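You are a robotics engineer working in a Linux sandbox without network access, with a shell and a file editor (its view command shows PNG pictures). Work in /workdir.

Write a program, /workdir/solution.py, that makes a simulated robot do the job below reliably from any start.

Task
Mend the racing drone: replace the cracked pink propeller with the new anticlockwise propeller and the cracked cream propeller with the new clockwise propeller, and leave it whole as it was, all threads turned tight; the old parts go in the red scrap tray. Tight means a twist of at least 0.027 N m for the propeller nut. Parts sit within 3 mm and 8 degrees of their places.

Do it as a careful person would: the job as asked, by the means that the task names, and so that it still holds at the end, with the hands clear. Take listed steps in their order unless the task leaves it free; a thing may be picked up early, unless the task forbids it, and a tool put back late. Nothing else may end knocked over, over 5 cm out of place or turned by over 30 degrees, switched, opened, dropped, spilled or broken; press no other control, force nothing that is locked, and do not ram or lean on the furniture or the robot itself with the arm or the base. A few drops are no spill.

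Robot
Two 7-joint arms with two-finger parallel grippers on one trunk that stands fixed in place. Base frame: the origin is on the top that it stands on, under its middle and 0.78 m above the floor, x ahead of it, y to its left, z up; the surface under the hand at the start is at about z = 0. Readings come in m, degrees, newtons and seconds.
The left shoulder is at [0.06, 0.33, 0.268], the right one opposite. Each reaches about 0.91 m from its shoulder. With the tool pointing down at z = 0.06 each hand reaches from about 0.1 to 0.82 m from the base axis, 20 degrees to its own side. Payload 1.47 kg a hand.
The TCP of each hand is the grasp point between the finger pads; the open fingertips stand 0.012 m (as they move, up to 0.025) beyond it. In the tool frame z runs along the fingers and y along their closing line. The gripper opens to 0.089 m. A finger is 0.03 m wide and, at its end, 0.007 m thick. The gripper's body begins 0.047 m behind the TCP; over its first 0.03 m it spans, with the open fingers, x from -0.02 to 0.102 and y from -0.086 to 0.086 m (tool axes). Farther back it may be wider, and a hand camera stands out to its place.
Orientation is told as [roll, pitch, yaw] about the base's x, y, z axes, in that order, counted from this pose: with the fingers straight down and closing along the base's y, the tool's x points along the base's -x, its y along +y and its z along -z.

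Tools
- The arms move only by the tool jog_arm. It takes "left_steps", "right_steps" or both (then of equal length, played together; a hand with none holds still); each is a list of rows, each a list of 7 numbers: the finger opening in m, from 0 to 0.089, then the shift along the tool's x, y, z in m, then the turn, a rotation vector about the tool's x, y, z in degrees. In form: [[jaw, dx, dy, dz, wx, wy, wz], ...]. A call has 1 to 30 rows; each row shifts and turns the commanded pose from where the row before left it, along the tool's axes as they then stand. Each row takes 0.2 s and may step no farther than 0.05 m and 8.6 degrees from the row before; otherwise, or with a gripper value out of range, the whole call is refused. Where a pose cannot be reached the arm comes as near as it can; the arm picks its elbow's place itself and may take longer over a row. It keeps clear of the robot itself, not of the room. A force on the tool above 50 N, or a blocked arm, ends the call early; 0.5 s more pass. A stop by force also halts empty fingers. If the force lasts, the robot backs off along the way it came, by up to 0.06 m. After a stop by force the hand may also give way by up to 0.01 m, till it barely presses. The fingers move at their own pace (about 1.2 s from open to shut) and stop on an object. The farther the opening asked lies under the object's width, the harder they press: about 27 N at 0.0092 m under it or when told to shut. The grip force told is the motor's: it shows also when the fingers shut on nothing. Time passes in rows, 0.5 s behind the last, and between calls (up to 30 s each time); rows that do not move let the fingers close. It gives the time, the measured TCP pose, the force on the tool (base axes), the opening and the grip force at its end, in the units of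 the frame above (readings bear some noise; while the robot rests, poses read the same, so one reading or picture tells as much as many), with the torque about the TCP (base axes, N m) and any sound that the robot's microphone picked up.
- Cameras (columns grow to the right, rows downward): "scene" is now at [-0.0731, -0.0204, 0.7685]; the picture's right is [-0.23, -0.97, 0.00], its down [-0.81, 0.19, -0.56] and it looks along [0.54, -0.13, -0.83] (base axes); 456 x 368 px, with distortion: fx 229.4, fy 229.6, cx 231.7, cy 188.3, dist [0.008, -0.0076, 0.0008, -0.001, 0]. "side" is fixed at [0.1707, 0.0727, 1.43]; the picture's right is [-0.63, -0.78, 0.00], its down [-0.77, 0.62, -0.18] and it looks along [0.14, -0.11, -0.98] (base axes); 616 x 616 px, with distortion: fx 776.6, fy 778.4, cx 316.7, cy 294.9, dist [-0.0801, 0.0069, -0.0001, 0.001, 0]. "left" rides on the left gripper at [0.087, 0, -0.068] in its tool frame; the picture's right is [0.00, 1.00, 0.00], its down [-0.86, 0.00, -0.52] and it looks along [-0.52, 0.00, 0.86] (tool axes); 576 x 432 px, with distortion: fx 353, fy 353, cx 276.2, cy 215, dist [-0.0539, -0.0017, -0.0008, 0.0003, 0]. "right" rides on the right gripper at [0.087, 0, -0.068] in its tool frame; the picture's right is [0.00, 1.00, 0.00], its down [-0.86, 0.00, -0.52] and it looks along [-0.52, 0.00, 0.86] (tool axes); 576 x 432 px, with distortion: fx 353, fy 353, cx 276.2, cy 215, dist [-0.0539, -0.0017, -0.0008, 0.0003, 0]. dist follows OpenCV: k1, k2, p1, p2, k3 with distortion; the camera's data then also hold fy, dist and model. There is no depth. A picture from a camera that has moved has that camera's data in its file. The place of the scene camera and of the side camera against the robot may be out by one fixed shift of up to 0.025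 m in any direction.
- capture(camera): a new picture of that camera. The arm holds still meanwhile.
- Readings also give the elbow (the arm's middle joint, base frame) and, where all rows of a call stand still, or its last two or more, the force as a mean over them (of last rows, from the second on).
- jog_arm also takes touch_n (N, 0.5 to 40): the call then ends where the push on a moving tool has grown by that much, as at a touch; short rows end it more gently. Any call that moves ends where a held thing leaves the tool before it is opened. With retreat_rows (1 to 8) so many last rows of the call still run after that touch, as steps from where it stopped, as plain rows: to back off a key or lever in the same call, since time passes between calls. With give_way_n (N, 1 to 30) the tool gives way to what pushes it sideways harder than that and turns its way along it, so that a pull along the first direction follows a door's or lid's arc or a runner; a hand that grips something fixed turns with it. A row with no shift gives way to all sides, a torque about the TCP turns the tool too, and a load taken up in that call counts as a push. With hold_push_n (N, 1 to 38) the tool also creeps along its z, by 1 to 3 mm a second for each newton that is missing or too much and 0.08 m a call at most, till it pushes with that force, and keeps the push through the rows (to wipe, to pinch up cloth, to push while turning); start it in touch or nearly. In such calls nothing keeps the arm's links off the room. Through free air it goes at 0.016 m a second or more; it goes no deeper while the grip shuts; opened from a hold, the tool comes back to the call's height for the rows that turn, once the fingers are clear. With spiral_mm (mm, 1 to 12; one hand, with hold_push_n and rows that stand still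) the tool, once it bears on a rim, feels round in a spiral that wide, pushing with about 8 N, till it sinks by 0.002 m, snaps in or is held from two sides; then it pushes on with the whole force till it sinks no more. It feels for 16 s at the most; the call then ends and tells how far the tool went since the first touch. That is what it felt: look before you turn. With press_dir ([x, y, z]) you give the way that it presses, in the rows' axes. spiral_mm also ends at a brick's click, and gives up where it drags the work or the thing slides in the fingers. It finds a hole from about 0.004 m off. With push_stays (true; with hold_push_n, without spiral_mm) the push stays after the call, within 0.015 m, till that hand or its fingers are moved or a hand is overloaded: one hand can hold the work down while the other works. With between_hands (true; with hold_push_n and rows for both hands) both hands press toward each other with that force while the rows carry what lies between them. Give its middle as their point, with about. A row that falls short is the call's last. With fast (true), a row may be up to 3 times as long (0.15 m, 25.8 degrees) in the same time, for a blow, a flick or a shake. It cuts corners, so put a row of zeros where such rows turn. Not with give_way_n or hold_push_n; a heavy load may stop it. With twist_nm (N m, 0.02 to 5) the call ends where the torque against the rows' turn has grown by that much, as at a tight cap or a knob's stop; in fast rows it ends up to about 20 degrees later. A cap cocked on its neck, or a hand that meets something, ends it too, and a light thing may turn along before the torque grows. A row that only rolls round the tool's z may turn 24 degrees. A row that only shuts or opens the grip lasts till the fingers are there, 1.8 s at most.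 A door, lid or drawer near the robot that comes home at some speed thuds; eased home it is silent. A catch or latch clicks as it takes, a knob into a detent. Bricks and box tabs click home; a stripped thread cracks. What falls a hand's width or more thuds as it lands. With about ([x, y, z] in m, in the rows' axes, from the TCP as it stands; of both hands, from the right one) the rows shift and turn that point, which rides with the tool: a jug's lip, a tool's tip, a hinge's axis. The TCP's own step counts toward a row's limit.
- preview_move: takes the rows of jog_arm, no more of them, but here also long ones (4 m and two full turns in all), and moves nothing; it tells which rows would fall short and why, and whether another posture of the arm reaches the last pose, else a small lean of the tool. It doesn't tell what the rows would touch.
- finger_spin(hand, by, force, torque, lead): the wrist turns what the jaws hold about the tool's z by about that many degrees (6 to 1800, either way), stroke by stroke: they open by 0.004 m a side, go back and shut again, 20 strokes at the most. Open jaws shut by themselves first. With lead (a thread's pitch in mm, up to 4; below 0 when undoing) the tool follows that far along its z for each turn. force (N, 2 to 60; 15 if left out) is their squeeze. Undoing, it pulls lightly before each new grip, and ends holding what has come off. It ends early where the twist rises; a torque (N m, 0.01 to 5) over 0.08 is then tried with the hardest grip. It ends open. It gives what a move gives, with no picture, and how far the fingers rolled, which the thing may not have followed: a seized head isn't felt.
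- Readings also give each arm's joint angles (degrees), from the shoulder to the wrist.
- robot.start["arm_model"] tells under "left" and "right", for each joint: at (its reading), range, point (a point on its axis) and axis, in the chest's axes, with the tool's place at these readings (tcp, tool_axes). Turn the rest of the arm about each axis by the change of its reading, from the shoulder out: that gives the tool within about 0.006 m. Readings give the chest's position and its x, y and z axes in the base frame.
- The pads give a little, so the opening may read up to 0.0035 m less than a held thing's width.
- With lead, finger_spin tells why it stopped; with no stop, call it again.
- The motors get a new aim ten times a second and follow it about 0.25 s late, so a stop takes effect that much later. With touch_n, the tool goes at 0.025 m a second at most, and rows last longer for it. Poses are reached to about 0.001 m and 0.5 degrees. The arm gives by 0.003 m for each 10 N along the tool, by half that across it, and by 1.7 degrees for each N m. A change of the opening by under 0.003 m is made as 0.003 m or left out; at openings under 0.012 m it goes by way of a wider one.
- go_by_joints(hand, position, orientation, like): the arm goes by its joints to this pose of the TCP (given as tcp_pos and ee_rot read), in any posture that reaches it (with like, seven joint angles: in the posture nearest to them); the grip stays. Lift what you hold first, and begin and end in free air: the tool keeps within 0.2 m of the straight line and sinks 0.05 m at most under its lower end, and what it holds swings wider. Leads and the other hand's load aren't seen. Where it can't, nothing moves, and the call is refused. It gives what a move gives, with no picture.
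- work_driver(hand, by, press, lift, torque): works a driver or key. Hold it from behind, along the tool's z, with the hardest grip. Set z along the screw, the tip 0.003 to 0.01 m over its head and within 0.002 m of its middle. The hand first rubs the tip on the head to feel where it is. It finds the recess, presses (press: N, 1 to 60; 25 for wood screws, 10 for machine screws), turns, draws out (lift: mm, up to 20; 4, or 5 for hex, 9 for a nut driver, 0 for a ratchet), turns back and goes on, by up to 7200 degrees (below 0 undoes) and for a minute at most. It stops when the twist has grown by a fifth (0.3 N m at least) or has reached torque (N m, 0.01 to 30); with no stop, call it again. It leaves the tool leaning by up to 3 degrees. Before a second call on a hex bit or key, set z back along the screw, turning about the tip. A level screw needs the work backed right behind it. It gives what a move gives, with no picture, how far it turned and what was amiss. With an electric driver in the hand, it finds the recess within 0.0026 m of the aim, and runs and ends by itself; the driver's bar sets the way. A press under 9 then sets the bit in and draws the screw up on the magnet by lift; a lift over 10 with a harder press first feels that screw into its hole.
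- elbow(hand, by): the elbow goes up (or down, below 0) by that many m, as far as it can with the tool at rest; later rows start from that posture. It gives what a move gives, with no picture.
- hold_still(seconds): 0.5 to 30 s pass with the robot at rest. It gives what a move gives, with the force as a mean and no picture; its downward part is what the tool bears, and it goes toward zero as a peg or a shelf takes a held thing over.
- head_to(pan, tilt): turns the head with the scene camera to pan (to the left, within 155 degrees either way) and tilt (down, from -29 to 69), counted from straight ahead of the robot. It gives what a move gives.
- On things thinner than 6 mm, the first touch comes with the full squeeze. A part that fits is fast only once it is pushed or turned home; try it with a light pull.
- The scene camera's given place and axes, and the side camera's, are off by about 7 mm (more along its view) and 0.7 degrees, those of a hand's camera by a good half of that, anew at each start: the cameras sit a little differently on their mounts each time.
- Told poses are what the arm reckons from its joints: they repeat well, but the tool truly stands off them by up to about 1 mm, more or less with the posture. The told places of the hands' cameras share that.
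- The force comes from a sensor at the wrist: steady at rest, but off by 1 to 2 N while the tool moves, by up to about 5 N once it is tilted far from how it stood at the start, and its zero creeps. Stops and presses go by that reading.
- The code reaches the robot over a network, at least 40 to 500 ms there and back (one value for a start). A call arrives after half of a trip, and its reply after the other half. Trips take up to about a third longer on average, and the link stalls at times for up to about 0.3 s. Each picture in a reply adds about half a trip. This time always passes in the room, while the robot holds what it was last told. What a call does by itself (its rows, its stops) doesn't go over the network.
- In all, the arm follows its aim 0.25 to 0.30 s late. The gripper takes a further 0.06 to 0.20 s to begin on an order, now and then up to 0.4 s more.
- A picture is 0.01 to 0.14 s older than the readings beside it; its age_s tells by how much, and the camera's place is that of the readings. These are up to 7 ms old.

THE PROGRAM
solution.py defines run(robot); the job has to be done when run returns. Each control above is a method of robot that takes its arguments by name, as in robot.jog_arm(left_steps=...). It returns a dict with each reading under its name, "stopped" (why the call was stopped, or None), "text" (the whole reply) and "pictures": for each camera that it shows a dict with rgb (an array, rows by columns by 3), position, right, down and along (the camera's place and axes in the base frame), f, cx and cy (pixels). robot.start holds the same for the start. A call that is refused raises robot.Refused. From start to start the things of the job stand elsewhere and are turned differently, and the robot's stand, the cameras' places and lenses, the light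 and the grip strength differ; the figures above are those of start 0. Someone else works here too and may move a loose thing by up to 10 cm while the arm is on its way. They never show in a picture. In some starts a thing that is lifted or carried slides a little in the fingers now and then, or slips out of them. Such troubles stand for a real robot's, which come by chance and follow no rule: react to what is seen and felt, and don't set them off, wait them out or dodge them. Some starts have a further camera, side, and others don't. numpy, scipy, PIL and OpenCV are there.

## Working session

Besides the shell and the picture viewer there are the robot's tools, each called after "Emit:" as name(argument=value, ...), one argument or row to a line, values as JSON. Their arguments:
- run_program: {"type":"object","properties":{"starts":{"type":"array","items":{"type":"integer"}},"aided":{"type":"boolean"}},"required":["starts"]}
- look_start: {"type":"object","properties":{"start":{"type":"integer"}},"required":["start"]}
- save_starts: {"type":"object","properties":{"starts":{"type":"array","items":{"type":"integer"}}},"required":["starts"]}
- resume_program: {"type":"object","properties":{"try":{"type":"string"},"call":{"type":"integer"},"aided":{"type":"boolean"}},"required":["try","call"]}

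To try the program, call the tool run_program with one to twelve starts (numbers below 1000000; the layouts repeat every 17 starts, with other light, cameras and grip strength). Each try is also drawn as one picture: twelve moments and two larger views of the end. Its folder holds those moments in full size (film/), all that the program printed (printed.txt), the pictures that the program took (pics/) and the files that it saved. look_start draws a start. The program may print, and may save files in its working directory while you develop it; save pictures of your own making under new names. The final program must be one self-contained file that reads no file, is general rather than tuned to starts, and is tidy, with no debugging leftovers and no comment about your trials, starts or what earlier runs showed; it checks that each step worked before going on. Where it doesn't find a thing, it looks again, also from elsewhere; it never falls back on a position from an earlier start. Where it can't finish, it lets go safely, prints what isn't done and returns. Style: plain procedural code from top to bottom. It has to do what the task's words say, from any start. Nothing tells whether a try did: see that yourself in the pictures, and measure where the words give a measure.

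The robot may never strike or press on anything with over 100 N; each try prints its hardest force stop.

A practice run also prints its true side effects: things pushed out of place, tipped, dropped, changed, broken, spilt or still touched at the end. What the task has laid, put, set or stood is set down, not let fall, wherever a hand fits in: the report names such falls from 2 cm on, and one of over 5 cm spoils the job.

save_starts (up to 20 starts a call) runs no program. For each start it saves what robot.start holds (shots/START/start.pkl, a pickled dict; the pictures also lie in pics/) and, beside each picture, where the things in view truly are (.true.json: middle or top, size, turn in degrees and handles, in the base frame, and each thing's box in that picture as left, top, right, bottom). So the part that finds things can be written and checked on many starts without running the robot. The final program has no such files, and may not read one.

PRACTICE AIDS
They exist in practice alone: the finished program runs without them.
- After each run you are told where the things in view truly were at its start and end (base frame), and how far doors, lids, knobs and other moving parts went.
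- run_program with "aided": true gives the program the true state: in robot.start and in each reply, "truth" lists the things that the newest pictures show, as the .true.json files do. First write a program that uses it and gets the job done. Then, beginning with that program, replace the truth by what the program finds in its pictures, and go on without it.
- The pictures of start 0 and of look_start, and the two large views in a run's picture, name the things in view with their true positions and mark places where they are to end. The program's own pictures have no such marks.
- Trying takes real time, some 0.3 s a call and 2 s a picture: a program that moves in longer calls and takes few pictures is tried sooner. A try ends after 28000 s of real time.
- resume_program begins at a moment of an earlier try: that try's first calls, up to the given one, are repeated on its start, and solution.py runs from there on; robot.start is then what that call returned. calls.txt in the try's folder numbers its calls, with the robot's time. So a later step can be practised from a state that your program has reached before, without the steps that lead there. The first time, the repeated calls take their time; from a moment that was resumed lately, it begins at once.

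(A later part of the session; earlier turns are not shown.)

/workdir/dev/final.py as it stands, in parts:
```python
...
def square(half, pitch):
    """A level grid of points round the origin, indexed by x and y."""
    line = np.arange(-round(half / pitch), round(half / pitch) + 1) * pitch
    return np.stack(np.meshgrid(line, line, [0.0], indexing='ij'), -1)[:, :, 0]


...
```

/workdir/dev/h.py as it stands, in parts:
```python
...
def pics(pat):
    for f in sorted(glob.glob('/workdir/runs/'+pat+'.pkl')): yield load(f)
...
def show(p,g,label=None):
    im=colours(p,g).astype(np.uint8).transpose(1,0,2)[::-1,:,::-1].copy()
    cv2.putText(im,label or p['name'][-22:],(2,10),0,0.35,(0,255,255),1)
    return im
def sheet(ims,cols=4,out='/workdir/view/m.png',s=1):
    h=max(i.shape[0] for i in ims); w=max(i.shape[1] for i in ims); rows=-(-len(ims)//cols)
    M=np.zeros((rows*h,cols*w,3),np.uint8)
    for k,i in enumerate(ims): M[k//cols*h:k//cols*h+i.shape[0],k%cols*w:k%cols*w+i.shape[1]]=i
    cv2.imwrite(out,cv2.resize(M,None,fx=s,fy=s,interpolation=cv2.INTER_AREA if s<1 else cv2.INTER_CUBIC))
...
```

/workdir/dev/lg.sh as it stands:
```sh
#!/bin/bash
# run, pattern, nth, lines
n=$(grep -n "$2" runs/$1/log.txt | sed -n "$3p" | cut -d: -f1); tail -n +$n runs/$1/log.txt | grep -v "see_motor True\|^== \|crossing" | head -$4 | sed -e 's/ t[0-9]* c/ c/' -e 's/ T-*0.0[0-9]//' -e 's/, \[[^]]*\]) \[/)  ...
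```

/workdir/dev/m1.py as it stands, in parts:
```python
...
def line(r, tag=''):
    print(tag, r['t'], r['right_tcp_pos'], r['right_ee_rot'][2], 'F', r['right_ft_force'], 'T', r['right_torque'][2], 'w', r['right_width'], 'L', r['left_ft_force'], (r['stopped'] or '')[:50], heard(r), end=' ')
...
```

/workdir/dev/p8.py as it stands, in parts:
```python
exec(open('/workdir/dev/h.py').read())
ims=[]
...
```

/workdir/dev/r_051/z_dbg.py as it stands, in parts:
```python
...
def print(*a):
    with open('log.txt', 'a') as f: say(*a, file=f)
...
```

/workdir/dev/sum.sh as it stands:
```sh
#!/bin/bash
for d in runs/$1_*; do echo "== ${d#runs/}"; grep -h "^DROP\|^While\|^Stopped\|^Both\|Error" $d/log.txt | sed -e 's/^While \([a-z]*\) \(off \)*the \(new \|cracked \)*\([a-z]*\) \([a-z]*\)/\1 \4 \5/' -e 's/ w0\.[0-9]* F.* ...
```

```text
truly, at the start (base frame, m): clockwise propeller middle [0.461, -0.1, 0.035], turned -90.0 degrees; anticlockwise propeller middle [0.548, 0.231, 0.024], turned -90.0 degrees; anticlockwise propeller middle [0.332, -0.096, 0.035], turned -90.0 degrees; clockwise propeller middle [0.545, 0.1, 0.024], turned -90.0 degrees; propeller nut middle [0.472, -0.106, 0.041], turned -90.0 degrees; propeller nut middle [0.473, -0.284, 0.041], turned -90.0 degrees; propeller nut middle [0.336, -0.108, 0.041], turned -90.0 degrees; propeller nut middle [0.339, -0.287, 0.041], turned -90.0 degrees; cracked pink propeller middle [0.483, -0.288, 0.035], turned -90.0 degrees; cracked cream propeller middle [0.346, -0.278, 0.035], turned -90.0 degrees; red scrap tray top [0.295, -0.555, 0.004], turned -90.0 degrees; coiled cable middle [0.688, -0.444, 0.467], turned -4.0 degrees; front left motor middle [0.339, -0.287, 0.022], turned to -0.0 degrees (shut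 0.0, open 360.0); battery connector middle [0.415, -0.16, 0.055], turned to 67.1 degrees (shut 0.0, open 82.0); front right motor middle [0.336, -0.108, 0.022], turned to -0.0 degrees (shut 0.0, open 360.0); rear left motor middle [0.473, -0.284, 0.022], turned to -0.0 degrees (shut 0.0, open 360.0)
truly, at the end (base frame, m): clockwise propeller middle [0.456, -0.106, 0.035], turned -90.0 degrees; anticlockwise propeller middle [0.476, -0.285, 0.035], turned -36.0 degrees; anticlockwise propeller middle [0.328, -0.101, 0.035], turned -90.0 degrees; clockwise propeller middle [0.344, -0.295, 0.035], turned -156.0 degrees; propeller nut middle [0.467, -0.112, 0.041], turned -90.0 degrees; propeller nut middle [0.467, -0.291, 0.041], turned -2.0 degrees; propeller nut middle [0.331, -0.113, 0.041], turned -90.0 degrees; propeller nut middle [0.333, -0.293, 0.041], turned -23.0 degrees; cracked pink propeller middle [0.291, -0.541, 0.008], turned 170.0 degrees; cracked cream propeller middle [0.295, -0.521, 0.015], turned -40.0 degrees; red scrap tray top [0.295, -0.555, 0.004], turned -90.0 degrees; spare arm middle [0.289, 0.495, 0.005], turned -90.0 degrees; spare arm middle [0.317, 0.495, 0.005], turned -90.0 degrees; front left motor middle [0.333, -0.293, 0.022], turned to -4.5 degrees (shut 0.0, open 360.0); spare parts tray middle [0.327, 0.495, 0.009], turned -90.0 degrees; spare motor middle [0.362, 0.547, 0.02], turned -35.0 degrees
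truly, parts that move: front left motor turns from 0 (shut) to 360 (open) degrees: -0 at the start, -46.8 to 51.3 on the way, -4.5 at the end; battery connector turns from 0 (shut) to 82 (open) degrees: 67.1 at the start, 67.1 to 67.1 on the way, 67.1 at the end; front right motor turns from 0 (shut) to 360 (open) degrees: -0 at the start, -0 to -0 on the way, -0 at the end; rear left motor turns from 0 (shut) to 360 (open) degrees: -0 at the start, -10.1 to 66.8 on the way, 22.4 at the end; rear right motor turns from 0 (shut) to 360 (open) degrees: 0 at the start, 0 to 0 on the way, 0 at the end; second screw box lid turns from 0 (shut) to 150 (open) degrees: -0 at the start, -0 to -0 on the way, -0 at the end; third screw box lid turns from 0 (shut) to 150 (open) degrees: -0 at the start, -0 to -0 on the way, -0 at the end; first screw box lid turns from 0 (shut) to 150 (open) degrees: -0 at the start, -0 to -0 on the way, -0 at the end

start 205: the program ran to its end; ended at 1068 s after 477 calls; force stops 0; side effects: none; picture: runs/052_start205/film.png
truly, at the start (base frame, m): clockwise propeller middle [0.461, -0.15, 0.035], turned -90.0 degrees; anticlockwise propeller middle [0.552, 0.17, 0.024], turned -73.0 degrees; anticlockwise propeller middle [0.332, -0.146, 0.035], turned -90.0 degrees; clockwise propeller middle [0.588, 0.044, 0.024], turned -73.0 degrees; propeller nut middle [0.472, -0.156, 0.041], turned -90.0 degrees; propeller nut middle [0.473, -0.334, 0.041], turned -90.0 degrees; propeller nut middle [0.339, -0.337, 0.041], turned -90.0 degrees; cracked pink propeller middle [0.483, -0.338, 0.035], turned -90.0 degrees; cracked cream propeller middle [0.346, -0.328, 0.035], turned -90.0 degrees; red scrap tray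 top [0.295, -0.605, 0.004], turned -90.0 degrees; rear right motor middle [0.472, -0.156, 0.022], turned to -0.0 degrees (shut 0.0, open 360.0); first screw box lid middle [0.555, -0.088, 0.01], turned to -0.0 degrees (shut 0.0, open 150.0); battery connector middle [0.415, -0.21, 0.055], turned to 67.1 degrees (shut 0.0, open 82.0); second screw box lid middle [0.555, -0.128, 0.01], turned to -0.0 degrees (shut 0.0, open 150.0); front right motor middle [0.336, -0.158, 0.022], turned to -0.0 degrees (shut 0.0, open 360.0); coiled cable middle [0.688, -0.494, 0.467], turned -4.0 degrees
truly, at the end (base frame, m): clockwise propeller middle [0.461, -0.14, 0.035], turned -91.0 degrees; anticlockwise propeller middle [0.46, -0.32, 0.035], turned 90.0 degrees; anticlockwise propeller middle [0.332, -0.135, 0.035], turned -91.0 degrees; clockwise propeller middle [0.348, -0.328, 0.035], turned -149.0 degrees; propeller nut middle [0.471, -0.147, 0.041], turned -91.0 degrees; propeller nut middle [0.47, -0.325, 0.041], turned 6.0 degrees; propeller nut middle [0.335, -0.148, 0.041], turned -91.0 degrees; propeller nut middle [0.336, -0.327, 0.041], turned 0.0 degrees; cracked pink propeller middle [0.291, -0.587, 0.008], turned 168.0 degrees; cracked cream propeller middle [0.296, -0.567, 0.015], turned -40.0 degrees; red scrap tray top [0.295, -0.605, 0.004], turned -90.0 degrees; front left motor middle [0.336, -0.327, 0.022], turned to 63.3 degrees (shut 0.0, open 360.0); spare arm middle [0.289, 0.445, 0.005], turned -90.0 degrees; spare motor middle [0.362, 0.497, 0.02], turned -35.0 degrees; spare arm middle [0.317, 0.445, 0.005], turned -90.0 degrees; spare parts tray middle [0.327, 0.445, 0.009], turned -90.0 degrees
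truly, parts that move: rear right motor turns from 0 (shut) to 360 (open) degrees: -0 at the start, -0 to -0 on the way, -0 at the end; first screw box lid turns from 0 (shut) to 150 (open) degrees: -0 at the start, -0 to -0 on the way, -0 at the end; battery connector turns from 0 (shut) to 82 (open) degrees: 67.1 at the start, 67.1 to 67.1 on the way, 67.1 at the end; second screw box lid turns from 0 (shut) to 150 (open) degrees: -0 at the start, -0 to -0 on the way, -0 at the end; front right motor turns from 0 (shut) to 360 (open) degrees: -0 at the start, -0 to -0 on the way, -0 at the end; front left motor turns from 0 (shut) to 360 (open) degrees: -0 at the start, -12.7 to 110.4 on the way, 63.3 at the end; rear left motor turns from 0 (shut) to 360 (open) degrees: -0 at the start, -27 to 41.3 on the way, 7.1 at the end; third screw box lid turns from 0 (shut) to 150 (open) degrees: -0 at the start, -0 to -0 on the way, -0 at the end
```

```bash
cd /workdir; dev/sum.sh 052; dev/lg.sh 052_start209 "^== fit_prop" 2 50 190
```

```text
== 052_start205
  tightening cream nut: nut does not go on cream shaft.
  Both props are replaced and their nuts are tight.
== 052_start206
  Both props are replaced and their nuts are tight.
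== 052_start207
  Both props are replaced and their nuts are tight.
== 052_start208
  Both props are replaced and their nuts are tight.
== 052_start209
  tightening cream nut: nut does not go on cream shaft.
  tightening cream nut: there is no nut between fingers.
  7x tightening cream nut: nut slipped out of fingers.
  Stopped: nine attempts have failed. 
== 052_start210
  fitting pink prop: new pink prop does not go on its shaft.
  Both props are replaced and their nuts are tight.
== 052_start211
  Both props are replaced and their nuts are tight.
== 052_start212
  Both props are replaced and their nuts are tight.
== 052_start213
  Both props are replaced and their nuts are tight.
== 052_start218
  Both props are replaced and their nuts are tight.
== 052_start219
  Both props are replaced and their nuts are tight.
== 052_start220
  Both props are replaced and their nuts are tight.
   find_new ([0.5642, 0.1458, 0.024], 6.908) ['clockwise prop [0.569, 0.159, 0.024] y-64.0 t0']
   find_hub ([0.5663, 0.1472, 0.0265], 0.1942) guess [0.5651, 0.1454, 0.0265] ['clockwise prop [0.569, 0.159, 0.024] y-64.0 t0']
   touch False c307 [0.5916, 0.1511, 0.0315] h97 w0.0889 F[0.7, 0.0, -0.3]
   take_prop  c308 [0.5916, 0.1511, 0.0319] h97 w0.0791 F[0.6, -0.2, 0.0]
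   find_hub ([0.3347, -0.2431, 0.0639], 0.309) guess [0.3348, -0.2418, 0.0639] ['clockwise prop [0.343, -0.25, 0.061] y174.0 t2']
   touch True c319 [0.3248, -0.2627, 0.0583] h-24 w0.0791 F[0.5, 0.1, 0.4]
   feel_round  c320 [0.3257, -0.2635, 0.0488] h-24 w0.0791 F[-0.7, -2.0, 0.3]
   touch True c321 [0.3263, -0.2631, 0.0482] h-24 w0.0791 F[0.6, 0.1, -0.3]
    !! c331 [0.3364, -0.2417, 0.063] h-77 w0.0105 F[0.3, 0.0, 2.4] jog_arm stopped in row 26 (right hand): the force on the tool changed by as much as was asked; the ['heard: snap']
   touch True c331 [0.3364, -0.2417, 0.063] h-77 w0.0105 F[0.3, 0.0, 2.4]
   touch False c338 [0.3353, -0.2417, 0.0655] h-103 w0.0245 F[0.5, -0.3, -0.4]
   turn_rotor False c343 [0.3357, -0.242, 0.0897] h-77 w0.0301 F[1.0, -0.1, -0.3]
   touch False c347 [0.334, -0.2411, 0.0657] h-92 w0.0241 F[0.8, -0.1, -0.1]
   turn_rotor False c352 [0.3339, -0.2415, 0.0891] h-77 w0.0301 F[0.8, 0.2, -0.3]
   find_nut ([0.408, -0.3188, 0.007], [0.0, 0.0, 1.0], 0.8802) #55 ['propeller nut [0.408, -0.318, 0.007] y-3.0 t0']
   touch False c364 [0.4078, -0.3184, 0.0353] h-63 w0.0199 F[0.8, -0.1, -0.4]
   touch False c365 [0.4079, -0.3183, 0.0291] h-63 w0.0199 F[0.8, 0.0, -0.2]
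   pick_nut 0.0291 c367 [0.4076, -0.3182, 0.085] h-63 w0.0080 F[0.7, 0.0, -0.4]
   block  c372 [0.3343, -0.2413, 0.0841] h-17 w0.0080 F[0.9, 0.1, -0.3]
   touch True c374 [0.3337, -0.2409, 0.0707] h-17 w0.0080 F[0.7, 0.0, 0.1]
   feel_round  c375 [0.334, -0.2424, 0.066] h-17 w0.0080 F[-2.3, -1.4, 3.9]
   touch True c377 [0.3349, -0.2408, 0.0752] h-17 w0.0080 F[0.1, -0.8, -2.5]
   feel_round  c378 [0.3355, -0.2411, 0.0654] h-17 w0.0080 F[-2.8, -2.0, 4.4]
   touch True c380 [0.3377, -0.2415, 0.0737] h-17 w0.0080 F[0.1, -0.8, -2.5]
   feel_round  c381 [0.3383, -0.2425, 0.0654] h-17 w0.0080 F[-3.4, -1.7, 2.7]
   touch True c383 [0.3322, -0.2401, 0.0717] h-17 w0.0080 F[0.4, -0.8, -2.3]
   feel_round  c384 [0.3318, -0.2407, 0.0655] h-17 w0.0080 F[-3.1, -0.3, 3.3]
While tightening the cream nut: the nut does not go on the cream shaft.
    !! c387 [0.4076, -0.3186, 0.0371] h-63 w0.0038 F[0.7, -0.1, 0.1] jog_arm stopped in row 4 (right hand): the held thing left the tool; the commanded pose is now the []
   touch False c399 [0.3286, -0.2414, 0.0652] h-74 w0.0241 F[0.7, -0.2, -0.1]
   turn_rotor False c404 [0.3275, -0.2423, 0.0901] h-77 w0.0301 F[0.6, -0.2, -0.4]
   find_nut ([0.3981, -0.3066, 0.007], [-0.0, -1.0, 0.0], 0.1686) #61 ['propeller nut [0.399, -0.3, 0.007] y53.0 t180']
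   find_nut ([0.398, -0.3011, 0.007], [0.0, 0.0, 1.0], 0.8178) #62 ['propeller nut [0.399, -0.3, 0.007] y53.0 t180']
   find_nut ([0.3985, -0.3012, 0.007], [0.0, 0.0, -1.0], 0.8847) #65 ['propeller nut [0.399, -0.3, 0.007] y53.0 t180']
   touch False c429 [0.4037, -0.3107, 0.035] h-60 w0.0203 F[0.9, 0.2, -0.3]
   touch False c430 [0.4039, -0.3108, 0.0286] h-60 w0.0203 F[0.8, 0.0, -0.2]
   pick_nut 0.0284 c432 [0.404, -0.3102, 0.0856] h-60 w0.0080 F[0.5, -0.2, -0.3]
   touch True c436 [0.4036, -0.3324, 0.0309] h87 w0.0080 F[-1.8, 0.0, 1.4] T-0.22
   find_nut ([0.4063, -0.3241, 0.007], [0.1736, 0.9848, 0.0], 0.8069) #68 ['propeller nut [0.407, -0.323, 0.007] y177.0 t90']
   touch False c451 [0.4045, -0.3345, 0.0348] h-100 w0.0203 F[0.7, -0.3, -0.1]
   touch True c452 [0.4041, -0.3356, 0.0305] h-100 w0.0203 F[1.0, -0.1, 0.0]
While tightening the cream nut: there is no nut between the fingers.
   touch False c462 [0.328, -0.2414, 0.065] h-80 w0.0241 F[1.0, -0.1, -0.4]
   turn_rotor False c467 [0.328, -0.2409, 0.0908] h-77 w0.0301 F[0.7, -0.2, -0.4]
   find_nut ([0.414, -0.3261, 0.007], [0.1736, 0.9848, 0.0], 0.8123) #73 ['propeller nut [0.414, -0.325, 0.007] y170.0 t90']
   touch False c479 [0.412, -0.3376, 0.0339] h-100 w0.0199 F[0.7, 0.1, -0.2]
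   touch True c480 [0.4126, -0.3378, 0.0304] h-100 w0.0199 F[0.7, -0.2, 0.5]
    !! c482 [0.4118, -0.3376, 0.0596] h-100 w0.0038 F[0.8, 0.0, -0.3] jog_arm stopped in row 4 (right hand): the held thing left the tool; the commanded pose is now the []
While tightening the cream nut: the nut slipped out of the fingers.
   touch False c491 [0.3277, -0.2418, 0.0661] h-78 w0.0241 F[0.7, 0.2, -0.2]
```

```bash
cd /workdir; cat > dev/n1.py <<'E'
import glob,re,sys
for d in sorted(sum((glob.glob('/workdir/runs/%s_*'%r) for r in sys.argv[1:]),[])):
    L=open(d+'/log.txt').read().split('\n'); shaft=None; infit=False
    for i,l in enumerate(L):
        if l.startswith('== '): infit='fit_nut' in l; step=l.split()[1]; kind=l.split()[2]
        if 'feel_top' in l and step=='remove_nut': shaft=float(l.split()[1])
        if 'pick_nut' in l: foot=float(l.split()[1])-0.003
        if infit and l.strip().startswith('block'):
            out=[]
            for m in L[i+1:i+12]:
                if not re.match(r'\s+(touch|feel_round)',m): 
                    if m.startswith('While'): out.append('FAIL')
                    break
                z=float(re.search(r'\[[^]]*, ([-\d.]+)\]',m).group(1)); F=re.search(r'F\[([^]]*)\]',m).group(1)
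                out.append('%s%.1f(%s)'%(m.split()[0][0],1000*(z-shaft-foot),F.split(', ')[2]))
            print(d[-12:],kind[1:6],'%.1f %.1f'%(shaft*1000,foot*1000),' '.join(out))
E
python dev/n1.py 040 051 052
```

```text
040_start113 pink) 46.1 25.4 t0.2(0.0) f-4.3(2.1)
040_start113 cream 46.1 26.2 t0.5(0.0) f-4.1(1.6)
040_start122 pink) 47.1 25.5 t-0.4(1.3) f-5.1(-1.7)
040_start122 cream 47.1 26.3 t-0.7(1.4) f-4.9(-1.3)
040_start123 pink) 46.9 25.8 t-1.0(0.9) f-6.3(2.4)
040_start123 cream 46.9 25.3 t-5.0(-1.1)
040_start125 pink) 46.8 25.1 t-0.4(0.4) f-4.9(-2.4)
040_start125 cream 46.9 25.7 t-0.6(0.1) f-5.3(1.7)
040_start127 pink) 47.1 25.5 t-5.1(-2.6)
040_start127 cream 47.1 26.0 t-0.8(0.1) f-5.4(3.1)
040_start129 pink) 47.0 25.5 t-1.3(0.5) f-6.0(2.8)
040_start129 cream 47.0 25.5 t-0.3(0.2) f-5.1(1.9)
040_start131 pink) 46.8 25.5 t-0.6(0.3) f-5.0(2.2)
040_start131 cream 46.9 25.7 t-5.1(-1.1)
040_start132 pink) 46.8 25.2 t-0.5(0.3) f-6.1(2.7)
040_start132 cream 46.7 26.1 t-4.8(-0.3)
040_start134 pink) 46.7 25.5 t-0.6(0.3) f-5.3(1.9)
040_start134 cream 46.9 25.1 t-0.5(0.1) f-5.3(1.9)
/040_start14 pink) 46.1 26.0 t-0.2(0.4) f-4.7(2.3)
/040_start14 cream 46.3 25.2 t0.1(0.3) f-4.8(3.0)
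/040_start16 pink) 46.9 25.8 t-0.6(0.6) f-5.3(3.2)
051_start119 pink) 46.7 25.9 t-0.7(-0.1) f-5.2(2.5)
051_start119 cream 46.9 25.2 t-0.5(1.7) f-2.1(1.2) t-0.6(1.6) f-0.6(0.9) t-0.5(1.4) f-1.6(1.4) t-0.5(2.1) f-1.7(2.2) FAIL
051_start119 cream 46.9 25.7 t-0.9(1.4) f-0.7(3.6) t-0.9(1.6) f-2.4(0.6) t-0.9(1.6) f-0.8(1.7) t-1.1(1.6) f-0.6(1.3) FAIL
051_start119 cream 46.9 25.4 t-0.9(1.8) f-0.8(1.6) t-0.8(2.0) f-0.6(1.1) t-0.7(1.8) f-0.7(1.6) t-0.6(1.8) f-0.7(4.2) FAIL
051_start119 cream 46.9 26.3 t-0.7(1.7) f-0.6(1.7) t-0.7(2.5) f-0.6(1.7) t-0.9(2.2) f-0.5(1.7) t-0.9(2.3) f-0.7(1.8) FAIL
051_start119 cream 46.9 25.4 t-0.7(2.2) f-0.9(3.6) t-0.7(1.7) f-0.5(1.2) t-1.0(1.7) f-0.6(1.6) t-0.7(2.2) f-0.7(1.6) FAIL
051_start119 cream 46.9 26.2 t-1.1(1.9) f-2.4(1.1) t-0.7(2.0) f-2.6(1.6)
051_start121 pink) 46.7 25.6 t-0.6(0.4) f-0.4(2.5) t-0.6(0.6) f-5.6(3.1)
051_start121 cream 46.8 25.6 t-0.8(0.1) f-5.3(3.3)
051_start123 pink) 46.8 25.9 t-0.7(0.8) f-6.0(-1.1)
051_start123 cream 46.8 25.3 t-0.6(1.3) f-5.4(-1.2)
051_start124 pink) 46.9 25.4 t-0.4(0.6) f-4.9(2.5)
051_start127 pink) 46.8 25.7 t-0.8(0.0) f-5.1(3.7)
051_start127 cream 46.9 25.8 t-0.5(-0.5) f-5.3(3.0)
051_start129 pink) 47.0 25.5 t-0.8(-0.2) f-5.4(4.2)
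051_start129 cream 46.9 25.5 t-0.6(0.2) f-4.9(0.4)
051_start134 pink) 46.7 26.3 t-2.0(-0.1) f-6.5(3.1)
051_start134 cream 46.8 26.4 t-0.7(-0.1) f-5.0(6.2)
s/051_start9 pink) 47.6 26.1 t-5.4(0.4)
s/051_start9 cream 47.7 26.1 t-1.3(1.4) f-5.9(2.8)
052_start205 pink) 47.1 26.1 t-1.2(0.9) f-1.2(2.7) t-1.2(1.2) f-5.5(-0.5)
052_start205 cream 47.1 26.1 t-0.7(1.3) f-0.6(1.1) t-0.5(1.9) f-0.5(3.7) t-0.6(1.7) f-0.7(1.6) t-0.6(1.9) f-0.7(1.4) FAIL
052_start205 cream 47.1 25.4 t-0.7(1.9) f-0.5(1.7) t-5.1(1.4)
052_start206 pink) 46.7 25.8 t-0.2(-0.1) f-4.7(-0.6)
052_start206 cream 46.7 25.3 t-0.4(0.2) f-5.0(-0.9)
052_start207 pink) 46.9 25.5 t-0.8(0.2) f-5.7(2.1)
052_start207 cream 47.0 25.3 t-0.6(-0.7) f-5.4(4.1)
052_start208 pink) 46.6 26.3 t-0.6(-0.3) f-5.0(2.2)
052_start208 cream 46.7 27.2 t1.6(0.4) f-2.9(2.6)
052_start209 pink) 46.8 25.3 t-0.8(0.4) f-5.5(4.4)
052_start209 cream 46.9 26.1 t-2.3(0.1) f-7.0(3.9) t2.2(-2.5) f-7.6(4.4) t0.7(-2.5) f-7.6(2.7) t-1.3(-2.3) f-7.5(3.3) FAIL
052_start210 pink) 46.4 25.5 t0.4(1.4) f-4.1(3.3)
052_start210 cream 46.6 25.4 t-0.9(0.3) f-5.4(1.9)
052_start211 pink) 46.6 25.8 t-0.4(0.5) f-5.4(3.6)
052_start211 cream 46.3 25.5 t0.1(-0.3) f-4.8(1.8)
052_start212 pink) 47.0 25.0 t-0.5(-0.1) f-5.1(4.1)
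052_start212 cream 46.8 25.2 t-1.1(-0.5) f-5.6(-2.6)
052_start213 pink) 46.6 24.9 t-4.3(-0.8)
052_start213 cream 46.7 25.0 t-0.4(0.6) f-5.0(3.5)
052_start218 pink) 46.8 25.1 t-0.1(0.7) f-4.8(2.2)
052_start218 cream 46.7 25.3 t-0.3(0.2) f-4.8(-2.5)
052_start219 pink) 47.0 25.2 t-0.4(0.4) f-4.8(0.4)
052_start219 cream 46.9 26.0 t-2.0(1.4) f-2.0(1.5) t-1.9(1.3) f-6.5(3.6)
052_start220 pink) 47.0 25.2 t-4.7(0.0)
052_start220 cream 46.8 25.8 t-0.8(0.4) f-5.4(-1.4)
```

```bash
cd /workdir; python - <<'E'
exec(open('/workdir/dev/h.py').read())
ps=list(pics('052_start209/062_*'))+list(pics('052_start209/*_run'))
ims=[]
for p in ps:
    g=np.array([0.42,-0.30,0.003])+square(0.16,0.0005)
    im=show(p,g)
    for y in (-0.25,-0.30,-0.35,-0.40):
        r=int((0.16-(y+0.30))/0.0005); cv2.line(im,(0,r),(30,r),(0,255,255),1); cv2.putText(im,str(y),(32,r),0,0.4,(0,255,255),1)
    ims.append(im)
sheet(ims,2)
E
dev/lg.sh 052_start210 "^== fit_prop" 1 34 170
```

```text
   find_new ([0.4896, 0.1729, 0.024], 7.302) ['anticlockwise  [0.5, 0.169, 0.024] y-90.0 t0']
   find_hub ([0.4912, 0.1736, 0.0265], 0.2963) guess [0.4895, 0.1727, 0.0265] ['anticlockwise  [0.5, 0.169, 0.024] y-90.0 t0']
   touch False c112 [0.5159, 0.1759, 0.0316] h97 w0.0888 F[0.6, 0.1, 0.9]
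   take_prop  c113 [0.5158, 0.1763, 0.0321] h97 w0.0788 F[0.4, -0.2, 1.4]
   find_hub ([0.4817, -0.3327, 0.0627], 0.2394) guess [0.479, -0.332, 0.0627] ['anticlockwise  [0.491, -0.331, 0.064] y-63.0 t12']
   touch True c124 [0.4954, -0.3164, 0.0582] h127 w0.0788 F[0.7, 0.1, 1.0]
   feel_round  c125 [0.4978, -0.3173, 0.0552] h127 w0.0788 F[0.1, -0.9, 0.6]
   find_hub ([0.4799, -0.3299, 0.0529], 0.155) guess [0.4812, -0.3328, 0.0529] ['anticlockwise  [0.49, -0.331, 0.051] y-63.0 t12']
   touch True c129 [0.499, -0.3193, 0.0581] h127 w0.0788 F[0.7, 0.2, 1.1]
   feel_round  c130 [0.5015, -0.3206, 0.0584] h127 w0.0788 F[-0.6, -1.0, 2.3]
   find_hub ([0.4849, -0.3356, 0.0529], 0.2036) guess [0.4836, -0.3332, 0.0529] ['anticlockwise  [0.494, -0.334, 0.054] y-63.0 t12']
   touch True c134 [0.4989, -0.3161, 0.0585] h127 w0.0788 F[0.6, -0.1, 0.8]
   feel_round  c135 [0.5007, -0.3168, 0.0552] h127 w0.0788 F[-0.6, -1.2, 0.8]
   find_hub ([0.483, -0.3294, 0.0529], 0.1409) guess [0.4841, -0.3318, 0.0529] ['anticlockwise  [0.494, -0.331, 0.051] y-63.0 t12']
   touch True c139 [0.5019, -0.3174, 0.0581] h127 w0.0788 F[1.0, -0.1, 0.9]
   feel_round  c140 [0.502, -0.3175, 0.0574] h127 w0.0788 F[-3.6, 1.2, 1.6]
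   find_hub ([0.4851, -0.3318, 0.0529], 0.2283) guess [0.4843, -0.3301, 0.0529] ['anticlockwise  [0.495, -0.331, 0.053] y-63.0 t12']
   touch True c144 [0.5035, -0.3173, 0.0589] h127 w0.0788 F[0.8, 0.1, 1.2]
   feel_round  c145 [0.5058, -0.3187, 0.0588] h127 w0.0788 F[-1.7, -1.7, 3.8]
While fitting the new pink propeller: the new pink propeller does not go on its shaft.
   touch False c151 [0.4541, -0.5751, 0.0381] h-66 w0.0788 F[1.0, 0.1, 0.6]
   touch True c152 [0.4543, -0.575, 0.0164] h-66 w0.0788 F[0.8, 0.2, 1.2]
   lay_prop_flat  c154 [0.4534, -0.5744, 0.1267] h-66 w0.0888 F[0.7, 0.1, 0.6]
   fit_star ([0.4746, -0.5653, 0.0072], [[-0.8786, -0.4682, -0.0941], [0.8205, -0.5716, 0.008], [0.1852, 0.9786, 0.0895]], 0.985) #30 ['anticlockwise  [0.463, -0.564, 0.0
   touch True c172 [0.4483, -0.5792, 0.0249] h-152 w0.0264 F[0.5, 0.5, 1.3]
   touch True c173 [0.4484, -0.5792, 0.0249] h-152 w0.0264 F[0.7, 0.5, 1.0]
   pinch_prop  c186 [0.4488, -0.5792, 0.1719] h-152 w0.0036 F[0.8, 0.5, 0.6]
   touch False c189 [0.4486, -0.5778, 0.0389] h-155 w0.0036 F[0.8, 0.3, 0.7]
   touch True c190 [0.4485, -0.5777, 0.0387] h-155 w0.0036 F[0.7, 0.3, 0.9]
   lay_prop_flat  c192 [0.449, -0.5765, 0.1265] h-154 w0.0400 F[0.6, 0.3, 0.3]
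   find_hub ([0.4768, -0.5722, 0.007], 0.1951) guess [0.4777, -0.572, 0.007] ['anticlockwise  [0.467, -0.567, 0.004] y82.0 t0']
   sweep 0.9524 #32 ['anticlockwise  [0.467, -0.567, 0.004] y82.0 t0']
   touch False c200 [0.4519, -0.5719, 0.0156] h-91 w0.0888 F[0.6, 0.4, 0.7]
   take_prop  c201 [0.4519, -0.572, 0.0161] h-91 w0.0800 F[0.0, 0.6, 3.2]
```

View /workdir/view/m.png

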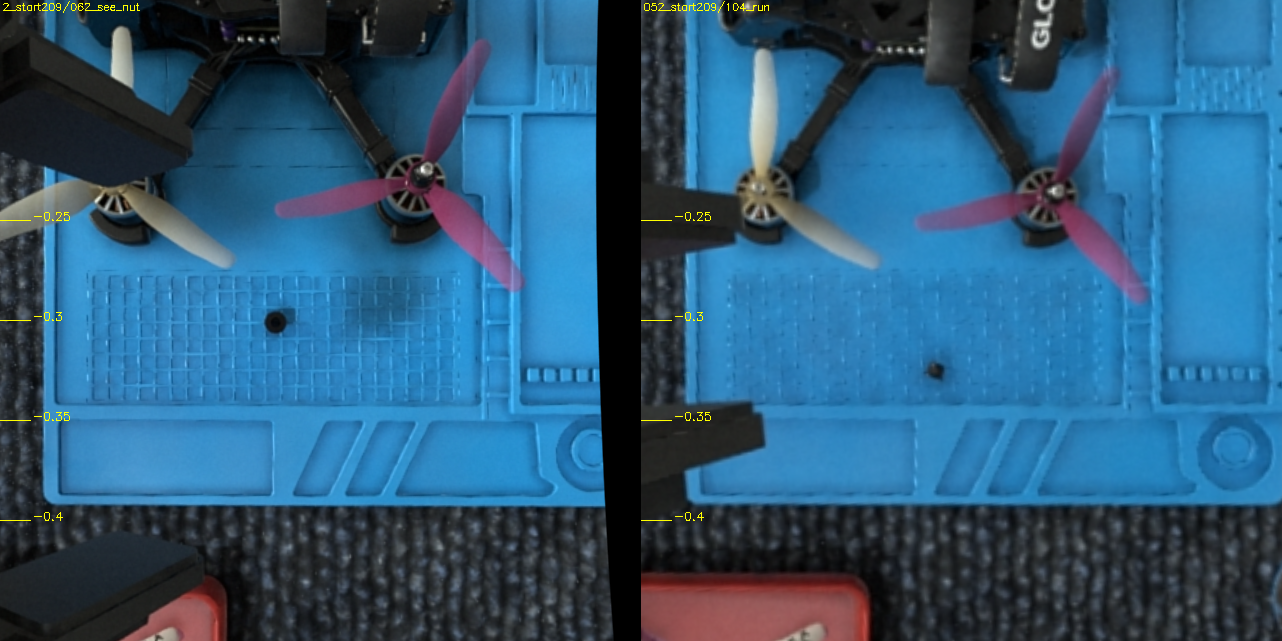

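```bash
cd /workdir; cat > dev/n2.py <<'E'
import glob,re,sys,collections
C=collections.Counter()
for d in sorted(sum((glob.glob('/workdir/runs/%s_*'%r) for r in sys.argv[1:]),[])):
    L=open(d+'/log.txt').read().split('\n'); n=0; tilt=''
    for i,l in enumerate(L):
        if 'take_prop' in l: n=0
        if 'find_hub' in l and re.search(r', 0\.0[56]\d*\], ',l): 
            n+=1; m=re.search(r" t(\d+)'",l); tilt=m.group(1) if m else '?'
        if n and ('snap' in l or l.startswith('While')):
            key=(n,'snap' if 'snap' in l else l[-40:]); C[key]+=1
            if n>1: print(d[-12:],key,'tilt',tilt)
            n=0
print(C)
E
python dev/n2.py 040 046 047 049 051 052
```

```text
040_start131 (2, 'snap') tilt 2
040_start132 (2, 'snap') tilt 1
040_start134 (2, 'snap') tilt 0
/040_start16 (3, 'snap') tilt 7
051_start124 (2, 'snap') tilt 0
s/051_start9 (4, 'snap') tilt 5
052_start210 (5, 'pink propeller does not go on its shaft.') tilt 12
052_start219 (5, 'snap') tilt 8
052_start220 (2, 'snap') tilt 0
Counter({(1, 'snap'): 63, (2, 'snap'): 5, (3, 'snap'): 1, (4, 'snap'): 1, (5, 'pink propeller does not go on its shaft.'): 1, (5, 'snap'): 1})
```

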